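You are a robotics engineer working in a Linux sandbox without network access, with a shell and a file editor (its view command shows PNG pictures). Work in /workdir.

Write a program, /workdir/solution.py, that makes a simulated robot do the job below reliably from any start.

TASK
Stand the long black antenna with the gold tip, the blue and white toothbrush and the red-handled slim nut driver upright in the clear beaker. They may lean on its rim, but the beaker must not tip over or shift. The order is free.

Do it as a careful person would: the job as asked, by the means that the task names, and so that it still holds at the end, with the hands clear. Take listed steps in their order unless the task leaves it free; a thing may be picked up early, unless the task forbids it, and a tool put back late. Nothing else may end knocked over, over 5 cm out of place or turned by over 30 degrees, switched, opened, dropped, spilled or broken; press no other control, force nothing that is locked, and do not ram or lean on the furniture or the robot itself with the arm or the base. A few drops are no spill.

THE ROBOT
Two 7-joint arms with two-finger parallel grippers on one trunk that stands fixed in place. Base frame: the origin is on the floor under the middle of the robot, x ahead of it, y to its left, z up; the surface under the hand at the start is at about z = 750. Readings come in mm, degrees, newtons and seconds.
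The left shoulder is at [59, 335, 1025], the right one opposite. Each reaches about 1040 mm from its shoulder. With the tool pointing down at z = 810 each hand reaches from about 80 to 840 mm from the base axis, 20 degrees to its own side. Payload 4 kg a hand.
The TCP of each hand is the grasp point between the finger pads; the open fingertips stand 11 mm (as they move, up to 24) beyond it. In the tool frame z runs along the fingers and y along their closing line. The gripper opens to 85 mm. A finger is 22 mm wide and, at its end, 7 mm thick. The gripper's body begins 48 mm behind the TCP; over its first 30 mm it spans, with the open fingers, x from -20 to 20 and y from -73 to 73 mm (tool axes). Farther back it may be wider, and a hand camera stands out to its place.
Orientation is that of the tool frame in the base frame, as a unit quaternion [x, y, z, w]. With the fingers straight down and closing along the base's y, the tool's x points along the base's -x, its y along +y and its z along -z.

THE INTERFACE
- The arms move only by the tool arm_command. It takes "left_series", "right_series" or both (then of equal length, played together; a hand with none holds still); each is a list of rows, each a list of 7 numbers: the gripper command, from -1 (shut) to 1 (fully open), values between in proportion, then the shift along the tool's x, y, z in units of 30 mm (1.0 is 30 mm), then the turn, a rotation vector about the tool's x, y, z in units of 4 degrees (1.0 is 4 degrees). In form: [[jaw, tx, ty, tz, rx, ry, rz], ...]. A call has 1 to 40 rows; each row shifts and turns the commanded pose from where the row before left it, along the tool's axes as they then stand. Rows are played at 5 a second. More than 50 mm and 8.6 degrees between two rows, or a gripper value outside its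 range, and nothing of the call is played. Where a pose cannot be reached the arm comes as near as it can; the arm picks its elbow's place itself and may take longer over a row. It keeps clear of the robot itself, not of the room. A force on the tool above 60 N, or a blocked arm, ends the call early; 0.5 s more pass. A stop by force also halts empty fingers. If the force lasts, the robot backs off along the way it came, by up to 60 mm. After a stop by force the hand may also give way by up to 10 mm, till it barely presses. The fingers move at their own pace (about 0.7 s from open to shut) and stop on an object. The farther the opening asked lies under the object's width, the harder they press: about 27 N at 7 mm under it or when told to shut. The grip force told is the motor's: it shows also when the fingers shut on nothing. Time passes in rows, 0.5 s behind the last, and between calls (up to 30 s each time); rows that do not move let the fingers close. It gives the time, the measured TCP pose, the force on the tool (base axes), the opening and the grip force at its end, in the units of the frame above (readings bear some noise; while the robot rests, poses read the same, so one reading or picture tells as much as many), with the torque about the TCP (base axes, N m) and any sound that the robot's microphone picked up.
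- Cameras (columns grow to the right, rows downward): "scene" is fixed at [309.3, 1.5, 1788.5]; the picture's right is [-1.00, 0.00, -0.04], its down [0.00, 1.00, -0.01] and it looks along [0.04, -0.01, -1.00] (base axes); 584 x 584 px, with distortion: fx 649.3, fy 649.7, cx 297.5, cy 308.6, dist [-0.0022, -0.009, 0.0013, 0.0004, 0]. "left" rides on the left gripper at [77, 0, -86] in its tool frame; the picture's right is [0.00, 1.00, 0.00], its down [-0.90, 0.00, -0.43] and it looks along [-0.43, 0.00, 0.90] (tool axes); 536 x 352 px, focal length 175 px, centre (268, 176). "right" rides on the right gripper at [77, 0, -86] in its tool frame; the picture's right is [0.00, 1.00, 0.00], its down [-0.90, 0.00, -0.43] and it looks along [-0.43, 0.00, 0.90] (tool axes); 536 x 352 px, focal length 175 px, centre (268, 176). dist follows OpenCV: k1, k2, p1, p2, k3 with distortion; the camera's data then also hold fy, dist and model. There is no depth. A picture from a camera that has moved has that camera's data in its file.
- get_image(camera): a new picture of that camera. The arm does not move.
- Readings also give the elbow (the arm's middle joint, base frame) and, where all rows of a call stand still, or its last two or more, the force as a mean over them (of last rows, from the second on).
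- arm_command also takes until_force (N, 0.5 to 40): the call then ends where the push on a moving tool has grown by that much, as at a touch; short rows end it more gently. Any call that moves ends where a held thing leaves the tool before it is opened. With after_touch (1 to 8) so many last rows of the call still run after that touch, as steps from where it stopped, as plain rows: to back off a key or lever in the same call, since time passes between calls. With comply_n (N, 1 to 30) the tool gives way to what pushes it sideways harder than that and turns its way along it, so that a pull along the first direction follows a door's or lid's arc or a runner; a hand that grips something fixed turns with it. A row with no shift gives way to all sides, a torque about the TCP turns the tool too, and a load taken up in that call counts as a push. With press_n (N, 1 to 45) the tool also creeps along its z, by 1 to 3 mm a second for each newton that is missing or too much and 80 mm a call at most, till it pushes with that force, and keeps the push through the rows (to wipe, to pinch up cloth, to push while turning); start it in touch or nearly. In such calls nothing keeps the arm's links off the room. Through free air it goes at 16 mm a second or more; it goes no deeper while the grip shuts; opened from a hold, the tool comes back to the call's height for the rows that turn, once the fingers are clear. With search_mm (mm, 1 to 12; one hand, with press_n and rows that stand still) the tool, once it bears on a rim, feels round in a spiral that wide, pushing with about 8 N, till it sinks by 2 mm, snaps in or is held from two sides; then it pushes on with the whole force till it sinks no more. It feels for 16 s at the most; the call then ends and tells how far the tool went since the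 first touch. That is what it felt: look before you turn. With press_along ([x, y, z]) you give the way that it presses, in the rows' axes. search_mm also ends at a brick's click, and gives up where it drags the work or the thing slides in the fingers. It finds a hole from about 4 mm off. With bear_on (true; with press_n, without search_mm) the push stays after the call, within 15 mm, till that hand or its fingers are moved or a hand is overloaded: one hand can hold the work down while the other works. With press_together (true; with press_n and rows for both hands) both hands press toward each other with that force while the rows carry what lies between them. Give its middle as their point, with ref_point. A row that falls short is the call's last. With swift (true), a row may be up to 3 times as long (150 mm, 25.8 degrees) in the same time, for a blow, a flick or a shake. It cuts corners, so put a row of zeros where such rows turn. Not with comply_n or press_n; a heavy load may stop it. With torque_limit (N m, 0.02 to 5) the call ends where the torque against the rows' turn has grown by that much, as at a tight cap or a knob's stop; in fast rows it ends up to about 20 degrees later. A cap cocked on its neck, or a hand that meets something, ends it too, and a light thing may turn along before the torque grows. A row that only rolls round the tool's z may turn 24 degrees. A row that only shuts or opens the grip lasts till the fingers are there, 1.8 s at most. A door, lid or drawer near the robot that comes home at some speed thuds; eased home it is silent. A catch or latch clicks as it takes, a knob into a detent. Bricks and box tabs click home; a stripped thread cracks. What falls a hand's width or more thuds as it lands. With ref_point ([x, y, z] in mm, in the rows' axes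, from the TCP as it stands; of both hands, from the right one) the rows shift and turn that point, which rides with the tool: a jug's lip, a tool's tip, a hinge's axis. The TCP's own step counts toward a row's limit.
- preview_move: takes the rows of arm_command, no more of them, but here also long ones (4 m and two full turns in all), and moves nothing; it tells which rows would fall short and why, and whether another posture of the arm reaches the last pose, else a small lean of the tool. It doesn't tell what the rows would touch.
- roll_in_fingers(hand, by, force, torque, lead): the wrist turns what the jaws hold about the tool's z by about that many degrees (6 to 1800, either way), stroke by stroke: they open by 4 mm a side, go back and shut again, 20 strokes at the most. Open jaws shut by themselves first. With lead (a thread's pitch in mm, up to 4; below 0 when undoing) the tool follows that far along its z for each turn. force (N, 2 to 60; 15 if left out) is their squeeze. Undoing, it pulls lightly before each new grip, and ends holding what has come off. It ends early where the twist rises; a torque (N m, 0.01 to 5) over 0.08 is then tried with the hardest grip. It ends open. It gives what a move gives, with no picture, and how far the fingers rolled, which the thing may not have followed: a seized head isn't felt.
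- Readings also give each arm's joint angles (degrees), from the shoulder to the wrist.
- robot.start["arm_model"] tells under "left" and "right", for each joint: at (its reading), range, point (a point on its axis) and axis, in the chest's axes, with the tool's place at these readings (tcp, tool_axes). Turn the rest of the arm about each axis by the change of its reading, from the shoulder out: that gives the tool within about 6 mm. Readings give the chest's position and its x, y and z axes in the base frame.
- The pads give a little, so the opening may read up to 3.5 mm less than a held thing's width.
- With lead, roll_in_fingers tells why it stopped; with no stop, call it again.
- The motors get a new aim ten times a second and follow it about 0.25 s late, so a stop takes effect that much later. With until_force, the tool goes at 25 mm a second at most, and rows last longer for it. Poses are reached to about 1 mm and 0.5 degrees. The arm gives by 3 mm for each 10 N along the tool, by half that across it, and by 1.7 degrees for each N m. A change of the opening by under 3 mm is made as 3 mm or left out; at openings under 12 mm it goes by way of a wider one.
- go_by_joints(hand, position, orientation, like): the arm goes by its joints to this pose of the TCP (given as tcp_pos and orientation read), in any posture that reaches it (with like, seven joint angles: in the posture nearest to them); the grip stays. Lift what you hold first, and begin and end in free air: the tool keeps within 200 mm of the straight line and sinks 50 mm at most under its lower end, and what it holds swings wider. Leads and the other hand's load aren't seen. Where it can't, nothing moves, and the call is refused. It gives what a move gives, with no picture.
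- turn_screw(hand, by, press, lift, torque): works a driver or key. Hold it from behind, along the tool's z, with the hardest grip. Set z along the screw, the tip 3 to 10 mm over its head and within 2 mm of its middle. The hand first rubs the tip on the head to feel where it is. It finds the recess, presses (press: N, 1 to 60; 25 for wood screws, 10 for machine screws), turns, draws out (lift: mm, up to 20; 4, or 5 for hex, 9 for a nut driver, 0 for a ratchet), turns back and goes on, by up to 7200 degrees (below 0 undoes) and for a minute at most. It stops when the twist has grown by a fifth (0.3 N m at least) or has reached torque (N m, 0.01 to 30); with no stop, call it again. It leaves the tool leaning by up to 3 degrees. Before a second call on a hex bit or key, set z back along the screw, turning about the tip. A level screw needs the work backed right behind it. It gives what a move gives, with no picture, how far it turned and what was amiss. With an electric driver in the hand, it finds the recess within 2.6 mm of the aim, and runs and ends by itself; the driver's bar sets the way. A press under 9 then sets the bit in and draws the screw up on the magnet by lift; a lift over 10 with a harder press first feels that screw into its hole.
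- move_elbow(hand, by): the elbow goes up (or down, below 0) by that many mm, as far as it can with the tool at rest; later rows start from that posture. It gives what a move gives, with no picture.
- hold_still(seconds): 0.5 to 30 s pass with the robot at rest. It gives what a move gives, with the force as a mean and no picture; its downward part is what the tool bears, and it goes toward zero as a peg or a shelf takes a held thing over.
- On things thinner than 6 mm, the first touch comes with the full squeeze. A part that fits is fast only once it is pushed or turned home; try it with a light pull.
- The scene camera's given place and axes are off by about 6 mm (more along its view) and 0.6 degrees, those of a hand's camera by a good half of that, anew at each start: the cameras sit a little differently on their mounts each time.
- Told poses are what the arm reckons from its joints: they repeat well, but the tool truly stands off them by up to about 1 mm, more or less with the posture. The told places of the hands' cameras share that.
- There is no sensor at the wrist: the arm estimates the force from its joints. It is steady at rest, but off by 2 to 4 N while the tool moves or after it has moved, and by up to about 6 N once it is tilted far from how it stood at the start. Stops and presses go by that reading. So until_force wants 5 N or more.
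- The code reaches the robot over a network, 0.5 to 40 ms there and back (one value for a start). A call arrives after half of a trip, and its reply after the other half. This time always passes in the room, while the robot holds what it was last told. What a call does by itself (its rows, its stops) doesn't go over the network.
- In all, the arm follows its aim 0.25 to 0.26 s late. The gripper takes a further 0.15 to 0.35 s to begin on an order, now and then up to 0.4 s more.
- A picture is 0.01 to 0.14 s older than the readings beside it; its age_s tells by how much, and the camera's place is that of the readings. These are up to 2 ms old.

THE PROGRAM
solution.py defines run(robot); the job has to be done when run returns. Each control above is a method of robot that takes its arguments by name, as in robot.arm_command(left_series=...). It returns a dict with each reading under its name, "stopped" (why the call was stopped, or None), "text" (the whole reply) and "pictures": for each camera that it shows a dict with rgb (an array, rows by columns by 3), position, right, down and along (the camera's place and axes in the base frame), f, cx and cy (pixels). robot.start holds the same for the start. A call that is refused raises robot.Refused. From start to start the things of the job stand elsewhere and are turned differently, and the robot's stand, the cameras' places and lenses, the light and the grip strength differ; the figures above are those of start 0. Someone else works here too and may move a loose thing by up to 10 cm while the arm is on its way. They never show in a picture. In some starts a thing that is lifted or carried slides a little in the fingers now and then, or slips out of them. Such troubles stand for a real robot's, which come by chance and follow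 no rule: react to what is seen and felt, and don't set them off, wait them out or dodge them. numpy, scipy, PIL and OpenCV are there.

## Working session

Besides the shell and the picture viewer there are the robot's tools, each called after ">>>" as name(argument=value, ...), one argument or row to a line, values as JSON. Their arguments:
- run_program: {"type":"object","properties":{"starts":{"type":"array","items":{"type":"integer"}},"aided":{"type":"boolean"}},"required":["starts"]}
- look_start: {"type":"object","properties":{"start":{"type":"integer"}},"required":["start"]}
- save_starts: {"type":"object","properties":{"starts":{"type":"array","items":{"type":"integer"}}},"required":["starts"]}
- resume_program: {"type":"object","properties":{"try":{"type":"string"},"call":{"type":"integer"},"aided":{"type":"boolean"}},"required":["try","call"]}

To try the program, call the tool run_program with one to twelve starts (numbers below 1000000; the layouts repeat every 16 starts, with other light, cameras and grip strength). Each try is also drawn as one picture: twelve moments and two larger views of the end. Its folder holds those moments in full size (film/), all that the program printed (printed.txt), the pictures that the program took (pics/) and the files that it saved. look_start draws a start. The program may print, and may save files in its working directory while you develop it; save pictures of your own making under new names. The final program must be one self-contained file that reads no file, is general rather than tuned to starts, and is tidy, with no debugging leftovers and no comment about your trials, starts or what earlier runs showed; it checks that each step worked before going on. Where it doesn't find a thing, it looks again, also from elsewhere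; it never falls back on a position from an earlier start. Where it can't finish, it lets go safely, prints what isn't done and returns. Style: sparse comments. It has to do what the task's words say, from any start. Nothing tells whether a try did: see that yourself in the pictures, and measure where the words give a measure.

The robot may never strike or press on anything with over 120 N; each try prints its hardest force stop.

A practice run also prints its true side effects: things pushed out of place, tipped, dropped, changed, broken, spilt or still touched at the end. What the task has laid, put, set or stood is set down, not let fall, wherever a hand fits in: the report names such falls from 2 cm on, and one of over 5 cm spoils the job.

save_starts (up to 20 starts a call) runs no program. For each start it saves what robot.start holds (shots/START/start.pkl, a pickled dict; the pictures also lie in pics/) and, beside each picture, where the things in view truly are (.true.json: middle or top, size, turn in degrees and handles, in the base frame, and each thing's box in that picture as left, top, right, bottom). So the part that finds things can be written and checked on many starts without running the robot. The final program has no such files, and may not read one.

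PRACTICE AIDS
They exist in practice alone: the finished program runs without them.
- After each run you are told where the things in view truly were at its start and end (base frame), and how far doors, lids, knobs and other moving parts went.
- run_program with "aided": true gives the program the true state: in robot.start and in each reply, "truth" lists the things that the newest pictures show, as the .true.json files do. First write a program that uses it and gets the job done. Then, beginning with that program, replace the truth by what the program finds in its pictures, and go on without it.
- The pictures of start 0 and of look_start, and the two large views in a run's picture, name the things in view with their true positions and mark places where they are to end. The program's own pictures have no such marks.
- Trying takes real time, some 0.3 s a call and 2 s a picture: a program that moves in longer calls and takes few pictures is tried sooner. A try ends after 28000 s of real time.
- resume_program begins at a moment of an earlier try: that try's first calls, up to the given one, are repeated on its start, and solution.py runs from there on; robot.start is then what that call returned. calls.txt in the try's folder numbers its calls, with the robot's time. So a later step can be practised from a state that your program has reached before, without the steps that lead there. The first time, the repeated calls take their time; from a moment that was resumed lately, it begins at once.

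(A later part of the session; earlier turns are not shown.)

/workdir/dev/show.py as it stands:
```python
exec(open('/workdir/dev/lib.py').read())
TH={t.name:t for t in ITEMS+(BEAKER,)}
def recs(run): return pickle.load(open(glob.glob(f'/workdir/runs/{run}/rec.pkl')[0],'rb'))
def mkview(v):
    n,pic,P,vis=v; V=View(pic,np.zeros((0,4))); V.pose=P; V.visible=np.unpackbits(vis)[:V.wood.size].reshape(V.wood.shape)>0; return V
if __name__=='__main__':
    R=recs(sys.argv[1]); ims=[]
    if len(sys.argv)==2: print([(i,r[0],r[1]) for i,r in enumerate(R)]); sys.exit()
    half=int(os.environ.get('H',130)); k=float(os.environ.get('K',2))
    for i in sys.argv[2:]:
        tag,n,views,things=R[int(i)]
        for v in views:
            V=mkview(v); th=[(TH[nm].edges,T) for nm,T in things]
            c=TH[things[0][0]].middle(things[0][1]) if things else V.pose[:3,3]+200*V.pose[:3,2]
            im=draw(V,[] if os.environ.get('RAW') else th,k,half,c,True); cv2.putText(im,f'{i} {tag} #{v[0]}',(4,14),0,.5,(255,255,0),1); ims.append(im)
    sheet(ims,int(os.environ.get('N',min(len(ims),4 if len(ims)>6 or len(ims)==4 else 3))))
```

```bash
cd /workdir && cut -c1-230 runs/012_start4/log.txt
```

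```text
[  18] recognise beaker [ 602.9 -115.4  795. ] yaw0 q0.99 e1.00 TRUE[602, -115, 785] y134 t0 z750 (0.2s #8)
[  40] fit_beaker find_beaker [ 602.5 -115.1] q0.77 (0.1s #20)
[  40] check_contents  lost=[] (0.0s #20)
[  40] find_beaker beaker [ 602.5 -115.1] TRUE[602, -115, 785] y134 t0 z750 mounts [array([ 2.4, -2.9, -7.6]), array([-1.3,  1.3, -4.4])] (4.0s #20)
[  50] recognise nut driver [478.  239.3 758.7] yaw-109 q0.64 e0.50 TRUE[478, 240, 759] y-109 t0 z750 (0.8s #23)
[  60] recognise antenna [326.3 275.6 754.5] yaw15 q0.63 e0.57 TRUE[323, 289, 755] y-166 t0 z748 (1.4s #26)
[  85] recognise toothbrush [605.2 -10.2 754.5] yaw-21 q0.74 e0.76 TRUE[606, -10, 758] y-21 t0 z750 (0.7s #38)
[  85] plan toothbrush (2.1, 'left', 108, 0, -1) (0.6s #38)
[  85] plan nut driver (0.6, 'left', 118, 0, -1) (0.6s #38)
[ 106] recognise nut driver [479.7 240.7 758.7] yaw-108 q0.59 e0.40 TRUE[478, 240, 759] y-109 t0 z750 (0.0s #49)
[ 108] recognise nut driver [479.6 241.2 758.7] yaw-109 q0.50 e0.22 TRUE[478, 240, 759] y-109 t0 z750 (0.0s #51)
[ 109] recognise nut driver [478.7 239.  758.7] yaw-109 q0.37 e0.12 TRUE[478, 240, 759] y-109 t0 z750 (0.0s #53)
[ 116]   STOP 57 arm_command stopped in row 7 (left hand): the held thing left the tool; the commanded pose is now the measured one | None
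[ 116]   TEXT 57 ['stopped in row 7 (left hand): the held thing left the tool; the commanded pose is now the measured one']
[ 116] PRINT Setback: the nut driver is not in the fingers
[ 150] fit_beaker check_beaker [ 602.1 -114.8] q0.66 (0.0s #77)
[ 150] fit_standing nut driver global=True q0.10 mid[ 605.9 -145.8  822.1] foot[-14.7   7.9   7. ] lean33.4@-65 TRUE[444, 217, 759] y-100 t120 z746 (0.5s #77)
[ 150] check_contents  lost=['nut driver'] (0.5s #77)
[ 150] check_beaker beaker [ 602.1 -114.8] TRUE[602, -115, 785] y134 t0 z750 (1.5s #77)
[ 171] recognise nut driver [444.7 217.  758.7] yaw-99 q0.63 e0.50 TRUE[444, 217, 759] y-100 t120 z746 (0.7s #89)
[ 171] plan nut driver (0.8, 'right', 118, 0, -1) (0.9s #89)
[ 192] recognise nut driver [444.3 218.1 758.7] yaw-99 q0.56 e0.39 TRUE[444, 217, 759] y-100 t120 z746 (0.0s #100)
[ 194] recognise nut driver [444.5 219.  758.7] yaw-101 q0.44 e0.28 TRUE[444, 217, 759] y-100 t120 z746 (0.0s #102)
[ 195] recognise nut driver NONE TRUE[444, 217, 759] y-100 t120 z746 (0.0s #104)
[ 216] recognise nut driver [444.5 217.4 758.7] yaw-100 q0.67 e0.53 TRUE[444, 217, 759] y-100 t120 z746 (0.7s #116)
[ 216] pick nut driver False w30.4 (2.0s #116)
[ 216] plan nut driver (0.8, 'right', 118, 0, -1) (0.9s #116)
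[ 236] recognise nut driver [444.2 217.7 758.7] yaw-100 q0.58 e0.39 TRUE[444, 217, 759] y-100 t120 z746 (0.0s #127)
[ 238] recognise nut driver [443.9 216.3 758.7] yaw-101 q0.43 e0.29 TRUE[444, 217, 759] y-100 t120 z746 (0.0s #129)
[ 239] recognise nut driver NONE TRUE[444, 217, 759] y-100 t120 z746 (0.0s #131)
[ 260] recognise nut driver [444.2 217.6 758.7] yaw-100 q0.67 e0.55 TRUE[444, 217, 759] y-100 t120 z746 (0.7s #143)
[ 260] pick nut driver False w30.4 (2.1s #143)
[ 260] plan antenna (1.0, 'right', 115, 0, -1) (0.6s #143)
[ 280] recognise antenna [323.9 275.  754.5] yaw15 q0.79 e0.72 TRUE[323, 289, 755] y-166 t0 z748 (0.0s #154)
[ 282] recognise antenna [323.9 274.9 754.5] yaw15 q0.68 e0.53 TRUE[323, 289, 755] y-166 t0 z748 (0.0s #156)
[ 284] recognise antenna [323.9 274.8 754.5] yaw15 q0.58 e0.39 TRUE[323, 289, 755] y-166 t0 z748 (0.0s #158)
[ 291] pick antenna True w7.3 z24.2 (0.3s #162)
[ 291] insertion near=False 0.5 foot[-15.4   0.    6.6] lean9.2@180 (0.2s #162)
[ 317] fit_beaker check_hold [ 602.3 -114.3] q0.55 (0.0s #175)
[ 317] fit_held antenna wide=False q0.54 0.39 d[ 1.4  0.  -0.5] r[-5.7 -1.2  0. ] mid[ 579.4 -184.2  960. ] foot[ 583.5 -182.2  857.1] lean1.8@-138 TRUE[566, -184, 962] y118 t91 z859 (0.1s #175)
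[ 317] check_hold True beaker [ 602.2 -114.6] w7.3 TRUE[602, -115, 785] y134 t0 z750 (0.1s #175)
[ 317] insertion near=True 0.1 foot[-15.4   0.    6.6] lean9.2@180 (0.2s #175)
[ 319] fit_beaker check_hold [ 602.5 -114.4] q0.56 (0.0s #177)
[ 319] fit_held antenna wide=False q0.49 0.45 d[ 2.6 -0.  -0.2] r[-0.4 -0.5  0. ] mid[ 580.6 -113.9  946.6] foot[ 585.  -112.8  843.7] lean1.6@-157 TRUE[567, -115, 946] y-152 t90 z842 (0.1s #177)
[ 319] check_hold True beaker [ 602.3 -114.5] w7.3 TRUE[602, -115, 785] y134 t0 z750 (0.1s #177)
[ 324] fit_beaker check_hold [ 602.3 -114. ] q0.58 (0.0s #180)
[ 324] fit_held antenna wide=False q0.40 0.38 d[-0.7 -0.  -0. ] r[3.2 0.3 0. ] mid[ 581.5 -115.   901.4] foot[ 585.9 -116.2  798.5] lean1.7@154 TRUE[568, -116, 901] y-105 t89 z798 (0.1s #180)
[ 324] check_hold True beaker [ 602.3 -114.3] w7.3 TRUE[602, -115, 785] y134 t0 z750 (0.1s #180)
[ 331]   STOP 183 arm_command stopped in row 7 (right hand): the force on the tool changed by as much as was asked; the commanded pose now lies on the row's line, as far along as the tool got | None
[ 331]   TEXT 183 ["stopped in row 7 (right hand): the force on the tool changed by as much as was asked; the commanded pose now lies on the row's line, as far along as the tool got"]
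[ 332] lower True foot[-15.5   0.1   6.2] lean9.1@-178 want foot[-15.4   0.    6.6] lean9.2@180 F[2.0, 2.2, 4.7] (0.3s #184)
[ 375] fit_beaker check_beaker [ 602.  -115.4] q0.62 (0.1s #206)
[ 375] fit_standing antenna global=False q0.66 mid[ 570.  -116.4  855.6] foot[-19.1  -2.5   3.4] lean6.3@172 TRUE[557, -117, 855] y-11 t89 z751 (0.1s #206)
[ 375] fit_standing antenna global=True q0.66 mid[ 569.9 -116.4  855.6] foot[-19.2  -3.1   3.4] lean6.3@169 TRUE[557, -117, 855] y-11 t89 z751 (1.1s #206)
[ 375] check_contents antenna foot[-19.1  -2.5   3.4] lean6.3@172 TRUE[557, -117, 855] y-11 t89 z751 lost=[] (1.2s #206)
[ 375] check_beaker beaker [ 602.  -115.4] TRUE[602, -115, 785] y134 t0 z750 (2.9s #206)
[ 375] plan toothbrush (2.5, 'left', 108, 0, -1) (1.8s #206)
[ 401] recognise toothbrush [605.7  -9.7 754.5] yaw-21 q0.72 e0.66 TRUE[606, -10, 758] y-21 t0 z750 (0.0s #219)
[ 403] recognise toothbrush [604.7  -9.  754.5] yaw-22 q0.72 e0.68 TRUE[606, -10, 758] y-21 t0 z750 (0.0s #221)
[ 405] recognise toothbrush [604.7  -9.2 754.5] yaw-21 q0.68 e0.50 TRUE[606, -10, 758] y-21 t0 z750 (0.0s #223)
[ 413] pick toothbrush True w11.7 z24.3 (0.3s #227)
[ 413] insertion near=False 0.8 foot[ 2.6 -4.4  6.9] lean16.3@-60 (0.3s #227)
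[ 434] fit_beaker check_hold [ 601.2 -115.9] q0.55 (0.0s #236)
[ 434] fit_held toothbrush wide=False q0.36 0.32 d[-2.9 -0.  -0.1] r[-0.   0.9 -0. ] mid[626.6 -59.5 947.7] foot[624.7 -54.2 852.8] lean3.4@-70 TRUE[628, -56, 952] y-44 t88 z857 (0.0s #236)
[ 434] check_hold True beaker [ 601.7 -115.6] w11.7 TRUE[602, -115, 785] y134 t0 z750 (0.2s #236)
[ 434] insertion near=True 0.4 foot[ 2.6 -4.4  6.9] lean16.3@-60 (0.2s #236)
[ 436] fit_beaker check_hold [ 601.7 -116.1] q0.54 (0.0s #238)
[ 436] fit_held toothbrush wide=False q0.37 0.33 d[ 2.1 -0.  -0.3] r[ 0.  -0.4 -0. ] mid[ 608.9 -128.2  938.6] foot[ 607.3 -125.4  843.6] lean1.9@-59 TRUE[610, -124, 941] y-31 t89 z846 (0.0s #238)
[ 436] check_hold True beaker [ 601.7 -115.8] w11.7 TRUE[602, -115, 785] y134 t0 z750 (0.1s #238)
[ 441] fit_beaker check_hold [ 601.5 -116. ] q0.51 (0.0s #241)
[ 441] fit_held toothbrush wide=False q0.31 0.31 d[ 0.3 -0.   0. ] r[ 0.  -0.1  0. ] mid[ 607.5 -126.1  894.8] foot[ 605.4 -122.7  799.9] lean2.4@-59 TRUE[609, -122, 897] y-36 t89 z802 (0.0s #241)
[ 441] check_hold True beaker [ 601.6 -115.9] w11.7 TRUE[602, -115, 785] y134 t0 z750 (0.1s #241)
[ 449] lower True foot[ 2.3 -3.4  2.5] lean16.3@-60 want foot[ 2.6 -4.4  6.9] lean16.3@-60 F[-5.8, 3.2, 3.3] (0.2s #244)
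[ 486] fit_beaker check_beaker [ 602.2 -115.3] q0.65 (0.1s #264)
[ 486] fit_standing antenna global=False q0.50 mid[ 570.2 -116.6  855.6] foot[-19.   -3.9   3.4] lean6.5@167 TRUE[557, -116, 855] y-12 t89 z750 (0.1s #264)
[ 486] fit_standing toothbrush global=False q0.28 mid[ 616.8 -135.5  839.7] foot[-14.6   9.6   4.4] lean26.1@-46 TRUE[614, -143, 833] y-59 t53 z752 (0.1s #264)
[ 486] fit_standing antenna global=True q0.55 mid[ 569.4 -118.4  855.5] foot[-18.4  -2.1   3.4] lean7.1@-174 TRUE[557, -116, 855] y-12 t89 z750 (1.2s #264)
[ 486] fit_standing toothbrush global=True q0.42 mid[ 615.5 -145.5  831.2] foot[-16.1  18.2   4.9] lean36.6@-59 TRUE[614, -143, 833] y-59 t53 z752 (0.7s #264)
[ 486] check_contents antenna foot[-19.   -3.9   3.4] lean6.5@167 TRUE[557, -116, 855] y-12 t89 z750 | toothbrush foot[-16.1  18.2   4.9] lean36.6@-59 TRUE[614, -143, 833] y-59 t53 z752 lost=[] (2.1s #264)
[ 486] check_beaker beaker [ 602.2 -115.3] TRUE[602, -115, 785] y134 t0 z750 (3.0s #264)
[ 486] plan nut driver (5.6, 'left', 104, 0, -1) (7.2s #264)
[ 501] recognise nut driver [444.4 218.1 758.7] yaw-100 q0.57 e0.40 TRUE[444, 217, 759] y-100 t120 z746 (0.0s #268)
[ 503] recognise nut driver [444.  217.6 758.7] yaw-100 q0.47 e0.26 TRUE[444, 217, 759] y-100 t120 z746 (0.0s #270)
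[ 504] recognise nut driver NONE TRUE[444, 217, 759] y-100 t120 z746 (0.0s #272)
[ 510] recognise nut driver [444.4 217.5 758.7] yaw-99 q0.67 e0.56 TRUE[444, 217, 759] y-100 t120 z746 (0.7s #277)
[ 510] pick nut driver False w85.1 (2.0s #277)
[ 510] plan nut driver (5.6, 'left', 104, 0, -1) (7.4s #277)
[ 522] recognise nut driver [444.4 218.  758.7] yaw-100 q0.59 e0.40 TRUE[444, 217, 759] y-100 t120 z746 (0.0s #280)
[ 524] recognise nut driver [444.1 217.9 758.7] yaw-99 q0.48 e0.33 TRUE[444, 217, 759] y-100 t120 z746 (0.0s #282)
[ 525] recognise nut driver NONE TRUE[444, 217, 759] y-100 t120 z746 (0.0s #284)
[ 531] recognise nut driver [444.4 217.3 758.7] yaw-99 q0.66 e0.52 TRUE[444, 217, 759] y-100 t120 z746 (0.7s #289)
[ 531] pick nut driver False w85.1 (2.0s #289)
[ 531] plan nut driver (5.6, 'left', 104, 0, -1) (7.5s #289)
[ 543] recognise nut driver [444.3 217.9 758.7] yaw-100 q0.58 e0.41 TRUE[444, 217, 759] y-100 t120 z746 (0.0s #292)
[ 544] recognise nut driver [444.  217.8 758.7] yaw-101 q0.47 e0.29 TRUE[444, 217, 759] y-100 t120 z746 (0.0s #294)
[ 546] recognise nut driver NONE TRUE[444, 217, 759] y-100 t120 z746 (0.0s #296)
[ 552] recognise nut driver [444.2 217.5 758.7] yaw-100 q0.67 e0.56 TRUE[444, 217, 759] y-100 t120 z746 (0.7s #301)
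[ 552] pick nut driver False w85.1 (2.1s #301)
[ 552] plan nut driver (5.6, 'left', 104, 0, -1) (7.4s #301)
[ 564] recognise nut driver [444.5 217.7 758.7] yaw-100 q0.59 e0.43 TRUE[444, 217, 759] y-100 t120 z746 (0.0s #304)
[ 566] recognise nut driver [444.1 217.2 758.7] yaw-99 q0.47 e0.31 TRUE[444, 217, 759] y-100 t120 z746 (0.0s #306)
[ 567] recognise nut driver NONE TRUE[444, 217, 759] y-100 t120 z746 (0.0s #308)
[ 573] recognise nut driver [444.1 217.5 758.7] yaw-100 q0.67 e0.56 TRUE[444, 217, 759] y-100 t120 z746 (0.8s #313)
[ 573] pick nut driver False w85.1 (2.1s #313)
[ 573] plan nut driver (5.6, 'left', 104, 0, -1) (7.4s #313)
[ 585] recognise nut driver [444.2 217.6 758.7] yaw-100 q0.60 e0.41 TRUE[444, 217, 759] y-100 t120 z746 (0.0s #316)
[ 587] recognise nut driver [444.  217.1 758.7] yaw-100 q0.48 e0.24 TRUE[444, 217, 759] y-100 t120 z746 (0.0s #318)
[ 588] recognise nut driver NONE TRUE[444, 217, 759] y-100 t120 z746 (0.0s #320)
[ 594] recognise nut driver [444.5 217.5 758.7] yaw-100 q0.66 e0.54 TRUE[444, 217, 759] y-100 t120 z746 (0.8s #325)
[ 594] pick nut driver False w85.1 (2.2s #325)
[ 594] plan nut driver (5.6, 'left', 104, 0, -1) (7.7s #325)
[ 606] recognise nut driver [444.4 217.7 758.7] yaw-99 q0.59 e0.38 TRUE[444, 217, 759] y-100 t120 z746 (0.0s #328)
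[ 608] recognise nut driver [443.9 218.4 758.7] yaw-100 q0.47 e0.23 TRUE[444, 217, 759] y-100 t120 z746 (0.0s #330)
[ 610] recognise nut driver NONE TRUE[444, 217, 759] y-100 t120 z746 (0.0s #332)
[ 616] recognise nut driver [444.3 217.3 758.7] yaw-100 q0.66 e0.55 TRUE[444, 217, 759] y-100 t120 z746 (0.8s #337)
[ 616] pick nut driver False w85.1 (2.2s #337)
[ 623] PRINT Not done, not seen standing in the beaker: nut driver
[ 623] end calls 340 cpu 103
```

```bash
cd /workdir && cut -c1-230 runs/012_start3/log.txt | grep -v recognise
```

```text
[  47] fit_beaker find_beaker [ 512.3 -433.6] q0.59 (0.1s #23)
[  47] check_contents  lost=[] (0.0s #23)
[  47] find_beaker beaker [ 512.3 -433.6] TRUE[513, -434, 785] y-4 t0 z750 mounts [array([ 3. ,  3.6, -5.1]), array([-0.4,  0.1, -1.7])] (4.1s #23)
[  91] plan toothbrush (0.6, 'left', 125, 0, 1) (0.6s #40)
[  91] plan nut driver (0.7, 'left', 118, 0, -1) (0.5s #40)
[ 125] pick nut driver False w85.1 (2.1s #61)
[ 125] plan nut driver (0.7, 'left', 118, 0, -1) (0.5s #61)
[ 146] pick nut driver False w85.1 (1.9s #75)
[ 146] plan nut driver (0.7, 'left', 118, 0, -1) (0.5s #75)
[ 165] pick nut driver True w5.6 z23.7 (0.2s #87)
[ 165] insertion near=False 0.3 foot[-11.2  -3.    6.4] lean3.0@-165 (0.2s #87)
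[ 184] fit_beaker check_hold [ 513.8 -433.3] q0.40 (0.0s #96)
[ 184] fit_held nut driver wide=False q0.39 0.37 d[ 0.6  0.  -0.9] r[-0.  1.  0.] mid[ 481.5 -369.7  934.6] foot[ 482.  -368.4  856.6] lean1.0@-109 TRUE[482, -370, 934] y-161 t90 z856 (0.0s #96)
[ 184] check_hold True beaker [ 512.9 -433.5] w5.6 TRUE[513, -434, 785] y-4 t0 z750 (0.2s #96)
[ 184] insertion near=True 0.1 foot[-11.2  -3.    6.4] lean3.0@-165 (0.1s #96)
[ 186] fit_beaker check_hold [ 513.7 -433.3] q0.41 (0.0s #98)
[ 186] fit_held nut driver wide=False q0.36 0.34 d[ 0.8 -0.   0.6] r[-0. -0.  0.] mid[ 500.1 -436.6  920.1] foot[ 500.6 -436.4  842.1] lean0.4@-157 TRUE[501, -438, 919] y-159 t90 z841 (0.0s #98)
[ 186] check_hold True beaker [ 513.2 -433.4] w5.6 TRUE[513, -434, 785] y-4 t0 z750 (0.2s #98)
[ 190] fit_beaker check_hold [ 513.3 -433.4] q0.41 (0.0s #100)
[ 190] fit_held nut driver wide=False q0.43 0.41 d[ 1.8  0.  -0.1] r[ 0.   0.4 -0. ] mid[ 500.1 -436.9  878.1] foot[ 500.6 -436.2  800.1] lean0.6@-122 TRUE[501, -437, 876] y-161 t90 z798 (0.0s #100)
[ 190] check_hold True beaker [ 513.2 -433.4] w5.6 TRUE[513, -434, 785] y-4 t0 z750 (0.2s #100)
[ 197] lower True foot[-10.7  -3.7   4.2] lean3.2@-165 want foot[-11.2  -3.    6.4] lean3.0@-165 F[-0.7, 5.0, 0.6] (0.4s #103)
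[ 234] fit_beaker check_beaker [ 512.6 -433. ] q0.52 (0.1s #122)
[ 234] fit_standing nut driver global=False q0.28 mid[ 503.7 -436.4  831. ] foot[-9.2 -3.   3. ] lean0.3@-66 TRUE[504, -437, 831] y123 t90 z754 (0.1s #122)
[ 234] fit_standing nut driver global=True q0.28 mid[ 503.7 -436.2  831. ] foot[-9.2 -3.3  3. ] lean0.2@30 TRUE[504, -437, 831] y123 t90 z754 (0.7s #122)
[ 234] check_contents nut driver foot[-9.2 -3.   3. ] lean0.3@-66 TRUE[504, -437, 831] y123 t90 z754 lost=[] (0.7s #122)
[ 234] check_beaker beaker [ 512.6 -433. ] TRUE[513, -434, 785] y-4 t0 z750 (1.5s #122)
[ 234] plan antenna (5.1, 'left', 115, 0, -1) (2.5s #122)
[ 253] pick antenna True w7.2 z23.7 (0.2s #133)
[ 253] insertion near=False 4.7 foot[ 4.  14.9  6.6] lean9.2@75 (0.3s #133)
[ 270] fit_beaker check_hold [ 513.  -432.7] q0.40 (0.0s #140)
[ 270] fit_held antenna wide=False q0.75 0.56 d[4.1 0.  0.5] r[ 3.5 -0.1 -0. ] mid[ 457.8 -376.6  963.2] foot[ 456.4 -380.7  860.3] lean1.5@77 TRUE[466, -365, 963] y35 t90 z860 (0.0s #140)
[ 270] check_hold True beaker [ 512.8 -432.9] w7.2 TRUE[513, -434, 785] y-4 t0 z750 (0.1s #140)
[ 270] insertion near=True 4.2 foot[ 4.  14.9  6.6] lean9.2@75 (0.3s #140)
[ 272] fit_beaker check_hold [ 513.  -432.6] q0.42 (0.0s #142)
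[ 272] fit_held antenna wide=False q0.36 0.30 d[-2.5  0.   0.3] r[-4.4 -0.  -0. ] mid[ 519.6 -410.8  940.4] foot[ 518.4 -414.6  837.4] lean1.4@84 TRUE[529, -400, 943] y29 t91 z840 (0.1s #142)
[ 272] check_hold True beaker [ 512.9 -432.8] w7.2 TRUE[513, -434, 785] y-4 t0 z750 (0.1s #142)
[ 276] fit_beaker check_hold [ 512.8 -432.6] q0.40 (0.0s #145)
[ 276] fit_held antenna wide=False q0.39 0.35 d[ 0.5 -0.  -0.4] r[0.6 0.2 0. ] mid[ 519.1 -412.7  902.9] foot[ 517.6 -416.3  800. ] lean1.3@72 TRUE[527, -400, 905] y37 t90 z801 (0.0s #145)
[ 276] check_hold True beaker [ 512.9 -432.7] w7.2 TRUE[513, -434, 785] y-4 t0 z750 (0.1s #145)
[ 285] lower True foot[ 3.5 14.1  1.8] lean9.2@74 want foot[ 4.  14.9  6.6] lean9.2@75 F[2.6, 4.6, 0.5] (0.2s #148)
[ 323] fit_beaker check_beaker [ 512.6 -431.9] q0.49 (0.1s #169)
[ 323] fit_standing nut driver global=False q0.29 mid[ 503.8 -434.8  831.2] foot[-10.3  -1.1   3.2] lean1.7@-51 TRUE[504, -436, 831] y119 t90 z754 (0.1s #169)
[ 323] fit_standing antenna global=False q0.53 mid[ 521.8 -401.6  855.5] foot[ 6.4 16.5  3.4] lean7.0@81 TRUE[529, -391, 855] y-102 t92 z750 (0.1s #169)
[ 323] fit_standing antenna global=True q0.66 mid[ 522.1 -401.7  855.5] foot[ 6.5 16.7  3.4] lean6.8@80 TRUE[529, -391, 855] y-102 t92 z750 (1.2s #169)
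[ 323] fit_standing nut driver global=True q0.33 mid[ 504.1 -435.1  831.2] foot[-10.   -1.9   3.2] lean1.4@-41 TRUE[504, -436, 831] y119 t90 z754 (0.7s #169)
[ 323] check_contents nut driver foot[-10.3  -1.1   3.2] lean1.7@-51 TRUE[504, -436, 831] y119 t90 z754 | antenna foot[ 6.4 16.5  3.4] lean7.0@81 TRUE[529, -391, 855] y-102 t92 z750 lost=[] (2.1s #169)
[ 323] check_beaker beaker [ 512.6 -431.9] TRUE[513, -434, 785] y-5 t0 z750 (3.1s #169)
[ 323] plan toothbrush (7.9, 'right', 125, 0, -1) (5.5s #169)
[ 365] pick toothbrush True w10.1 z23.8 (0.4s #190)
[ 365] insertion near=False 7.8 foot[-3.3 16.   6.7] lean13.3@180 (0.4s #190)
[ 389] fit_beaker check_hold [ 512.9 -431. ] q0.52 (0.0s #202)
[ 389] fit_held toothbrush wide=False q0.26 0.25 d[ 1.1 -0.   0.6] r[ 0.  -0.3  0. ] mid[ 469.5 -348.   950.8] foot[ 480.3 -348.4  856.4] lean6.5@178 TRUE[469, -345, 952] y-179 t92 z857 (0.0s #202)
[ 389] fit_held toothbrush wide=True q0.26 0.25 d[ 1.1 -0.   0.6] r[ 0.  -0.3  0. ] mid[ 469.5 -348.   950.8] foot[ 480.3 -348.4  856.4] lean6.5@178 TRUE[469, -345, 952] y-179 t92 z857 (0.4s #202)
[ 389] check_hold True beaker [ 512.7 -431.6] w10.1 TRUE[513, -434, 785] y-5 t0 z750 (0.7s #202)
[ 389] insertion near=True 7.3 foot[-3.3 16.   6.7] lean13.3@180 (0.3s #202)
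[ 392] fit_beaker check_hold [ 512.7 -430.7] q0.53 (0.0s #204)
[ 392] fit_held toothbrush wide=False q0.35 0.33 d[ 1.  -0.   1.1] r[ 0.  -0.3  0. ] mid[ 487.6 -414.2  936.3] foot[ 498.4 -414.7  841.9] lean6.5@178 TRUE[488, -411, 937] y-179 t92 z842 (0.0s #204)
[ 392] check_hold True beaker [ 512.7 -431.2] w10.1 TRUE[513, -434, 785] y-5 t0 z750 (0.1s #204)
[ 396] fit_beaker check_hold [ 512.2 -431. ] q0.50 (0.0s #206)
[ 396] fit_held toothbrush wide=False q0.25 0.22 d[-2.8 -0.   0.2] r[-0.   1.3  0. ] mid[ 493.  -414.6  891.3] foot[ 503.9 -412.7  796.9] lean6.7@-170 TRUE[492, -412, 896] y180 t92 z801 (0.0s #206)
[ 396] check_hold True beaker [ 512.5 -431.1] w10.1 TRUE[513, -434, 785] y-5 t0 z750 (0.1s #206)
[ 404] lower True foot[-2.3 15.7  2.3] lean13.8@179 want foot[-3.3 16.   6.7] lean13.3@180 F[5.1, 1.7, 0.7] (0.3s #209)
[ 450] fit_beaker check_beaker [ 509.1 -432.8] q0.50 (0.1s #231)
[ 450] fit_standing nut driver global=False q0.20 mid[ 499.8 -436.8  831.2] foot[-11.   -1.6   3.3] lean2.2@-55 TRUE[501, -436, 832] y-74 t89 z754 (0.1s #231)
[ 450] fit_standing antenna global=False q0.64 mid[ 522.2 -403.9  855.3] foot[ 9.4 13.9  3.5] lean7.7@78 TRUE[529, -392, 855] y-98 t93 z750 (0.1s #231)
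[ 450] fit_standing toothbrush global=False q0.25 mid[ 482.  -425.2  846.9] foot[-9.3  8.8  3.6] lean10.8@-176 TRUE[477, -429, 840] y-147 t87 z751 (0.1s #231)
[ 450] fit_standing antenna global=True q0.68 mid[ 521.8 -403.9  855.4] foot[ 7.9 14.5  3.5] lean7.5@72 TRUE[529, -392, 855] y-98 t93 z750 (1.0s #231)
[ 450] fit_standing toothbrush global=True q0.38 mid[ 482.8 -423.6  847.5] foot[-14.7   2.4   3.5] lean8.1@150 TRUE[477, -429, 840] y-147 t87 z751 (0.7s #231)
[ 450] fit_standing nut driver global=True q0.21 mid[ 500.3 -436.3  831.3] foot[-8.4  0.3  3.4] lean2.9@-97 TRUE[501, -436, 832] y-74 t89 z754 (0.6s #231)
[ 450] check_contents nut driver foot[-11.   -1.6   3.3] lean2.2@-55 TRUE[501, -436, 832] y-74 t89 z754 | antenna foot[ 9.4 13.9  3.5] lean7.7@78 TRUE[529, -392, 855] y-98 t93 z750 | toothbrush foot[-14.7   2.4   3.5] lean8.1@150 
[ 450] check_beaker beaker [ 509.1 -432.8] TRUE[509, -433, 785] y-13 t0 z750 (5.6s #231)
[ 460] PRINT All three stand in the beaker.
[ 460] end calls 233 cpu 53
```

View /workdir/runs/012_start3/film.png

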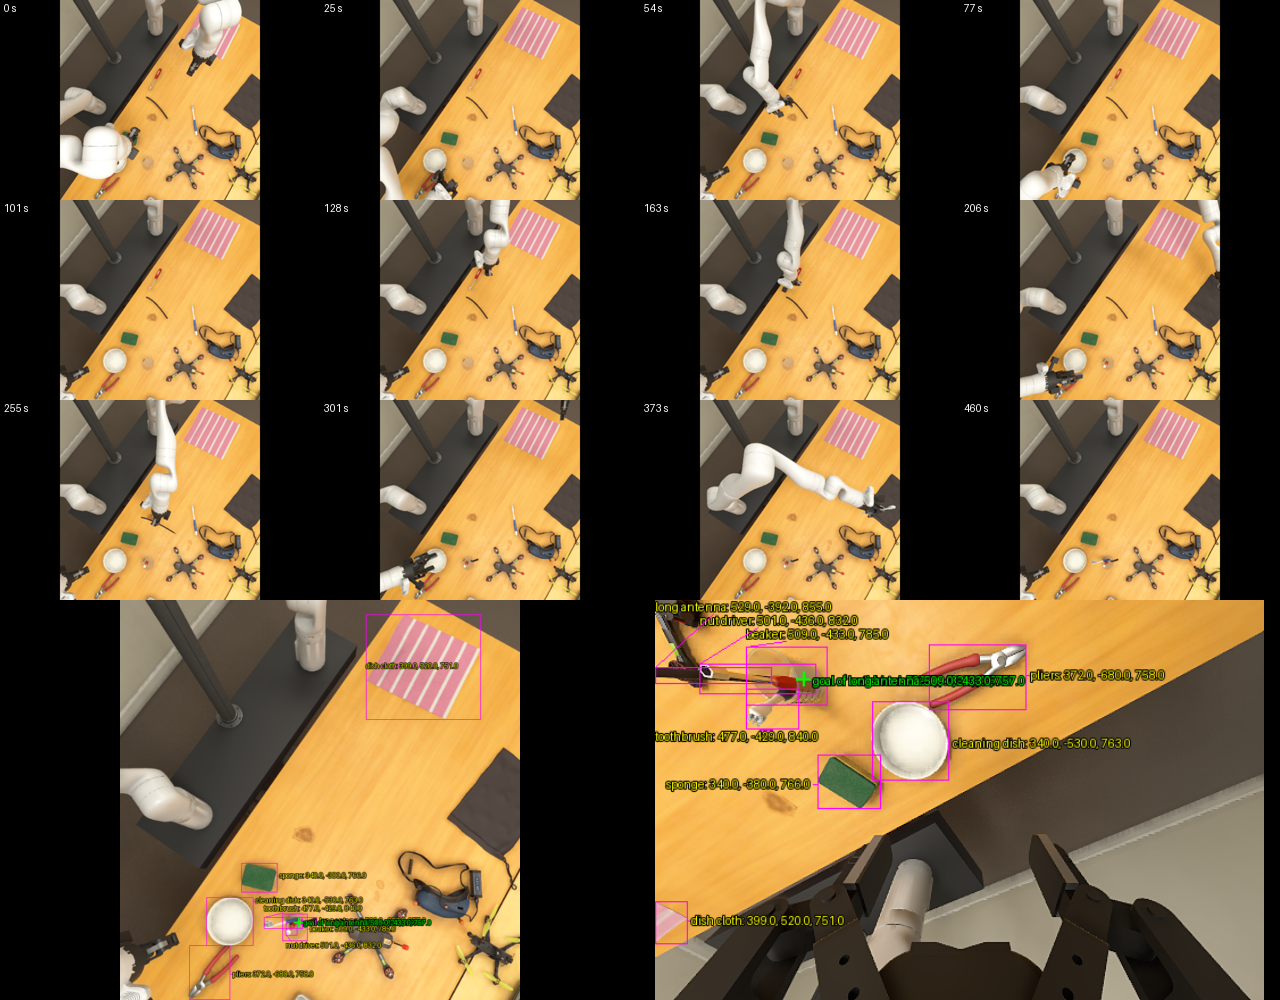

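```bash
cd /workdir && cut -c1-200 runs/012_start0/log.txt | grep -v "fit_held\|check_hold True\|TEXT" ; grep recognise runs/012_start3/log.txt | cut -c1-150; python dev/show.py 012_start3
```

```text
[  17] recognise beaker [333.1 -62.6 795. ] yaw0 q0.89 e0.77 TRUE[333, -63, 785] y81 t0 z750 (0.2s #7)
[  39] fit_beaker find_beaker [333.  -62.9] q0.75 (0.1s #19)
[  39] check_contents  lost=[] (0.0s #19)
[  39] find_beaker beaker [333.  -62.9] TRUE[333, -63, 785] y81 t0 z750 mounts [array([0.2, 0. , 2.5]), array([-1.6,  1.9,  1. ])] (3.6s #19)
[  58] recognise nut driver [ 517.2 -122.8  758.7] yaw-83 q0.64 e0.56 TRUE[517, -124, 759] y-83 t0 z750 (0.7s #28)
[  79] recognise antenna [605.7  90.6 754.5] yaw-83 q0.83 e0.78 TRUE[619, 91, 755] y97 t0 z748 (1.5s #37)
[  89] recognise toothbrush [336.4  84.  754.5] yaw-79 q0.67 e0.65 TRUE[336, 83, 758] y-79 t0 z750 (0.7s #40)
[  89] plan toothbrush (0.7, 'left', 125, 0, -1) (0.6s #40)
[  89] plan nut driver (0.8, 'left', 118, 0, -1) (0.8s #40)
[  98] recognise nut driver [ 517.1 -123.4  758.7] yaw-82 q0.60 e0.39 TRUE[517, -124, 759] y-83 t0 z750 (0.0s #45)
[ 100] recognise nut driver NONE TRUE[569, -115, 759] y-80 t0 z750 (0.0s #47)
[ 124] recognise nut driver [ 568.8 -114.4  758.7] yaw-80 q0.65 e0.59 TRUE[569, -115, 759] y-80 t0 z750 (0.7s #62)
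[ 124] pick nut driver False w30.0 (4.7s #62)
[ 124] plan nut driver (0.9, 'right', 118, 0, -1) (0.7s #62)
[ 134] recognise nut driver [ 568.  -113.5  758.7] yaw-80 q0.60 e0.38 TRUE[569, -115, 759] y-80 t0 z750 (0.0s #66)
[ 136] recognise nut driver [ 567.9 -111.8  758.7] yaw-80 q0.49 e0.19 TRUE[569, -115, 759] y-80 t0 z750 (0.0s #68)
[ 138] recognise nut driver [ 568.5 -115.6  758.7] yaw-80 q0.37 e0.12 TRUE[569, -115, 759] y-80 t0 z750 (0.0s #70)
[ 146] pick nut driver True w5.6 z24.3 (0.2s #74)
[ 146] insertion near=False 0.5 foot[ 0.  11.6  6.4] lean3.0@90 (0.2s #74)
[ 173] fit_beaker check_hold [333.7 -62.6] q0.49 (0.0s #88)
[ 173] insertion near=True 0.1 foot[ 0.  11.6  6.4] lean3.0@90 (0.1s #88)
[ 175] fit_beaker check_hold [333.8 -62.4] q0.51 (0.0s #90)
[ 179] fit_beaker check_hold [333.9 -62.4] q0.52 (0.0s #92)
[ 186]   STOP 95 arm_command stopped in row 7 (right hand): the force on the tool changed by as much as was asked; the commanded pose now lies on the row's line, as far along as the tool got | None
[ 187] lower True foot[-0.  12.1  5.1] lean2.8@89 want foot[ 0.  11.6  6.4] lean3.0@90 F[0.8, -1.8, -0.2] (0.4s #96)
[ 225] fit_beaker check_beaker [333.5 -62.6] q0.55 (0.1s #117)
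[ 225] fit_standing nut driver global=False q0.32 mid[333.  -50.2 831.1] foot[-0.5 13.2  3.1] lean0.6@-90 TRUE[333, -51, 832] y29 t90 z754 (0.1s #117)
[ 225] fit_standing nut driver global=True q0.32 mid[332.9 -50.1 831.1] foot[-0.7 13.3  3.1] lean0.6@-80 TRUE[333, -51, 832] y29 t90 z754 (0.6s #117)
[ 225] check_contents nut driver foot[-0.5 13.2  3.1] lean0.6@-90 TRUE[333, -51, 832] y29 t90 z754 lost=[] (0.7s #117)
[ 225] check_beaker beaker [333.5 -62.6] TRUE[333, -63, 785] y81 t0 z750 (1.7s #117)
[ 225] plan antenna (4.4, 'left', 115, 0, -1) (2.7s #117)
[ 246] recognise antenna [605.3  90.5 754.5] yaw-83 q0.80 e0.71 TRUE[619, 91, 755] y97 t0 z748 (0.0s #127)
[ 248] recognise antenna [605.5  90.6 754.5] yaw-83 q0.67 e0.52 TRUE[619, 91, 755] y97 t0 z748 (0.0s #129)
[ 250] recognise antenna [605.7  90.7 754.5] yaw-83 q0.59 e0.39 TRUE[619, 91, 755] y97 t0 z748 (0.0s #131)
[ 257] pick antenna True w7.2 z25.0 (0.2s #135)
[ 257] insertion near=False 4.1 foot[13.4 -7.7  6.6] lean9.2@-30 (0.2s #135)
[ 271] fit_beaker check_hold [333.9 -63.4] q0.59 (0.0s #143)
[ 271] insertion near=True 3.9 foot[13.4 -7.7  6.6] lean9.2@-30 (0.2s #143)
[ 274] fit_beaker check_hold [333.8 -62.8] q0.59 (0.0s #145)
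[ 277] fit_beaker check_hold [333.8 -62.9] q0.57 (0.0s #147)
[ 285] lower True foot[12.6 -7.3  3.2] lean9.4@-29 want foot[13.4 -7.7  6.6] lean9.2@-30 F[2.2, 0.0, 2.9] (0.3s #150)
[ 325] fit_beaker check_beaker [333.5 -63.4] q0.54 (0.1s #170)
[ 325] fit_standing nut driver global=False q0.30 mid[333.7 -50.7 831.1] foot[ 0.8 14.1  3.1] lean1.2@-114 TRUE[333, -51, 831] y-14 t90 z754 (0.1s #170)
[ 325] fit_standing antenna global=False q0.62 mid[361.7 -79.5 855.3] foot[14.5 -8.2  3.5] lean7.9@-29 TRUE[372, -87, 855] y152 t91 z750 (0.1s #170)
[ 325] fit_standing antenna global=True q0.67 mid[361.6 -79.5 855.3] foot[14.3 -8.3  3.5] lean7.9@-29 TRUE[372, -87, 855] y152 t91 z750 (1.2s #170)
[ 325] fit_standing nut driver global=True q0.35 mid[333.8 -50.7 831.1] foot[ 0.4 14.1  3.1] lean1.0@-94 TRUE[333, -51, 831] y-14 t90 z754 (0.6s #170)
[ 325] check_contents nut driver foot[ 0.8 14.1  3.1] lean1.2@-114 TRUE[333, -51, 831] y-14 t90 z754 | antenna foot[14.5 -8.2  3.5] lean7.9@-29 TRUE[372, -87, 855] y152 t91 z750 lost=[] (2.0s #170)
[ 325] check_beaker beaker [333.5 -63.4] TRUE[333, -63, 785] y81 t0 z750 (3.4s #170)
[ 325] plan toothbrush (3.8, 'right', 138, 0, 1) (4.7s #170)
[ 357] recognise toothbrush [336.6  84.3 754.5] yaw-79 q0.66 e0.63 TRUE[336, 83, 758] y-79 t0 z750 (0.0s #184)
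[ 359] recognise toothbrush [336.7  82.6 754.5] yaw-79 q0.68 e0.69 TRUE[336, 83, 758] y-79 t0 z750 (0.0s #186)
[ 361] recognise toothbrush [336.7  82.9 754.5] yaw-79 q0.66 e0.73 TRUE[336, 83, 758] y-79 t0 z750 (0.0s #188)
[ 369] pick toothbrush True w9.6 z24.3 (1.5s #192)
[ 369] insertion near=False 3.1 foot[-4.5 -2.6  6.8] lean15.2@-150 (0.4s #192)
[ 394] fit_beaker check_hold [334.4 -62.8] q0.48 (0.0s #204)
[ 394] insertion near=True 3.1 foot[-4.5 -2.6  6.8] lean15.2@-150 (0.3s #204)
[ 396] fit_beaker check_hold [334.3 -62.8] q0.48 (0.0s #206)
[ 400] fit_beaker check_hold [334.7 -62.7] q0.49 (0.0s #208)
[ 408]   STOP 211 arm_command stopped in row 6 (right hand): the force on the tool changed by as much as was asked; the commanded pose now lies on the row's line, as far along as the tool got | None
[ 409] lower True foot[-3.8 -2.9  4.9] lean15.2@-150 want foot[-4.5 -2.6  6.8] lean15.2@-150 F[0.5, -2.2, 0.6] (0.2s #212)
[ 450] fit_beaker check_beaker [333.4 -62.8] q0.48 (0.1s #235)
[ 450] fit_standing nut driver global=False q0.26 mid[333.6 -49.8 831.1] foot[ 0.7 14.4  3.1] lean1.1@-110 TRUE[334, -50, 831] y-16 t90 z754 (0.1s #235)
[ 450] fit_standing antenna global=False q0.53 mid[361.6 -79.1 855.3] foot[13.8 -9.   3.5] lean8.1@-25 TRUE[372, -87, 855] y152 t91 z750 (0.1s #235)
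[ 450] fit_standing toothbrush global=False q0.21 mid[306.5 -83.  844.1] foot[-0.9 -4.9  4. ] lean18.5@-150 TRUE[305, -87, 842] y-145 t110 z749 (0.1s #235)
[ 450] fit_standing antenna global=True q0.62 mid[361.5 -78.9 855.3] foot[13.9 -8.6  3.5] lean8.1@-27 TRUE[372, -87, 855] y152 t91 z750 (1.1s #235)
[ 450] fit_standing nut driver global=True q0.26 mid[335.3 -49.2 831.3] foot[-2.2 10.5  3.5] lean3.8@37 TRUE[334, -50, 831] y-16 t90 z754 (0.6s #235)
[ 450] fit_standing toothbrush global=True q0.30 mid[306.7 -80.3 843.7] foot[ 0.1 -0.8  4.1] lean19.4@-148 TRUE[305, -87, 842] y-145 t110 z749 (0.8s #235)
[ 450] check_contents nut driver foot[ 0.7 14.4  3.1] lean1.1@-110 TRUE[334, -50, 831] y-16 t90 z754 | antenna foot[13.8 -9.   3.5] lean8.1@-25 TRUE[372, -87, 855] y152 t91 z750 | toothbrush foot[ 0.1
[ 450] check_beaker beaker [333.4 -62.8] TRUE[333, -63, 785] y81 t0 z750 (4.6s #235)
[ 464] PRINT All three stand in the beaker.
[ 464] end calls 241 cpu 55
[  22] recognise beaker [ 512. -434.  795.] yaw0 q0.78 e0.47 TRUE[513, -434, 785] y-4 t0 z750 (0.2s #10)
[  58] recognise nut driver [259.1  21.9 758.7] yaw-83 q0.64 e0.56 TRUE[259, 21, 759] y-83 t0 z750 (0.7s #26)
[  83] recognise antenna [ 378.3 -121.3  754.5] yaw159 q0.76 e0.61 TRUE[373, -132, 755] y-22 t0 z748 (1.4s #37)
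[  91] recognise toothbrush [607.8 -68.2 754.5] yaw130 q0.64 e0.57 TRUE[609, -67, 758] y129 t0 z750 (0.7s #40)
[ 112] recognise nut driver [259.2  22.  758.7] yaw-84 q0.56 e0.41 TRUE[259, 21, 759] y-83 t0 z750 (0.0s #51)
[ 114] recognise nut driver [259.1  20.6 758.7] yaw-84 q0.41 e0.21 TRUE[259, 21, 759] y-83 t0 z750 (0.0s #53)
[ 116] recognise nut driver NONE TRUE[259, 21, 759] y-83 t0 z750 (0.0s #55)
[ 125] recognise nut driver [259.2  22.7 758.7] yaw-83 q0.66 e0.63 TRUE[259, 21, 759] y-83 t0 z750 (0.7s #61)
[ 133] recognise nut driver [258.1  21.9 758.7] yaw-83 q0.59 e0.41 TRUE[259, 21, 759] y-83 t0 z750 (0.0s #65)
[ 135] recognise nut driver [258.4  21.6 758.7] yaw-82 q0.41 e0.41 TRUE[259, 21, 759] y-83 t0 z750 (0.0s #67)
[ 137] recognise nut driver NONE TRUE[259, 21, 759] y-83 t0 z750 (0.0s #69)
[ 146] recognise nut driver [259.4  22.3 758.7] yaw-83 q0.66 e0.64 TRUE[259, 21, 759] y-83 t0 z750 (0.7s #75)
[ 154] recognise nut driver [259.1  23.5 758.7] yaw-83 q0.58 e0.44 TRUE[259, 21, 759] y-83 t0 z750 (0.0s #79)
[ 156] recognise nut driver [259.   20.9 758.7] yaw-84 q0.46 e0.31 TRUE[259, 21, 759] y-83 t0 z750 (0.0s #81)
[ 157] recognise nut driver [258.8  20.4 758.7] yaw-84 q0.37 e0.17 TRUE[259, 21, 759] y-83 t0 z750 (0.0s #83)
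[ 242] recognise antenna [ 380.5 -120.1  754.5] yaw159 q0.83 e0.63 TRUE[373, -132, 755] y-22 t0 z748 (0.0s #125)
[ 244] recognise antenna [ 380.3 -119.8  754.5] yaw159 q0.76 e0.49 TRUE[373, -132, 755] y-22 t0 z748 (0.0s #127)
[ 245] recognise antenna [ 380.2 -120.1  754.5] yaw159 q0.65 e0.35 TRUE[373, -132, 755] y-22 t0 z748 (0.0s #129)
[ 354] recognise toothbrush [609.1 -68.1 754.5] yaw130 q0.65 e0.49 TRUE[609, -67, 758] y129 t0 z750 (0.0s #182)
[ 356] recognise toothbrush [609.6 -69.2 754.5] yaw130 q0.67 e0.61 TRUE[609, -67, 758] y129 t0 z750 (0.0s #184)
[ 358] recognise toothbrush [609.8 -69.9 754.5] yaw130 q0.68 e0.63 TRUE[609, -67, 758] y129 t0 z750 (0.0s #186)
[(0, 'recog', 10), (1, 'recog', 26), (2, 'recog', 37), (3, 'recog', 40), (4, 'recog', 51), (5, 'recog', 53), (6, 'norecog', 55), (7, 'recog', 61), (8, 'recog', 65), (9, 'recog', 67), (10, 'norecog', 69), (11, 'recog', 75), (12, 'recog', 79), (13, 'recog', 81), (14, 'recog', 83), (15, 'held', 96), (16, 'held', 98), (17, 'held', 100), (18, 'stand', 122), (19, 'stand', 122), (20, 'recog', 125), (21, 'recog', 127), (22, 'recog', 129), (23, 'held', 140), (24, 'held', 142), (25, 'held', 145), (26, 'stand', 169), (27, 'stand', 169), (28, 'stand', 169), (29, 'stand', 169), (30, 'recog', 182), (31, 'recog', 184), (32, 'recog', 186), (33, 'held', 202), (34, 'held', 202), (35, 'held', 204), (36, 'held', 206), (37, 'stand', 231), (38, 'stand', 231), (39, 'stand', 231), (40, 'stand', 231), (41, 'stand', 231), (42, 'stand', 231)]
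```

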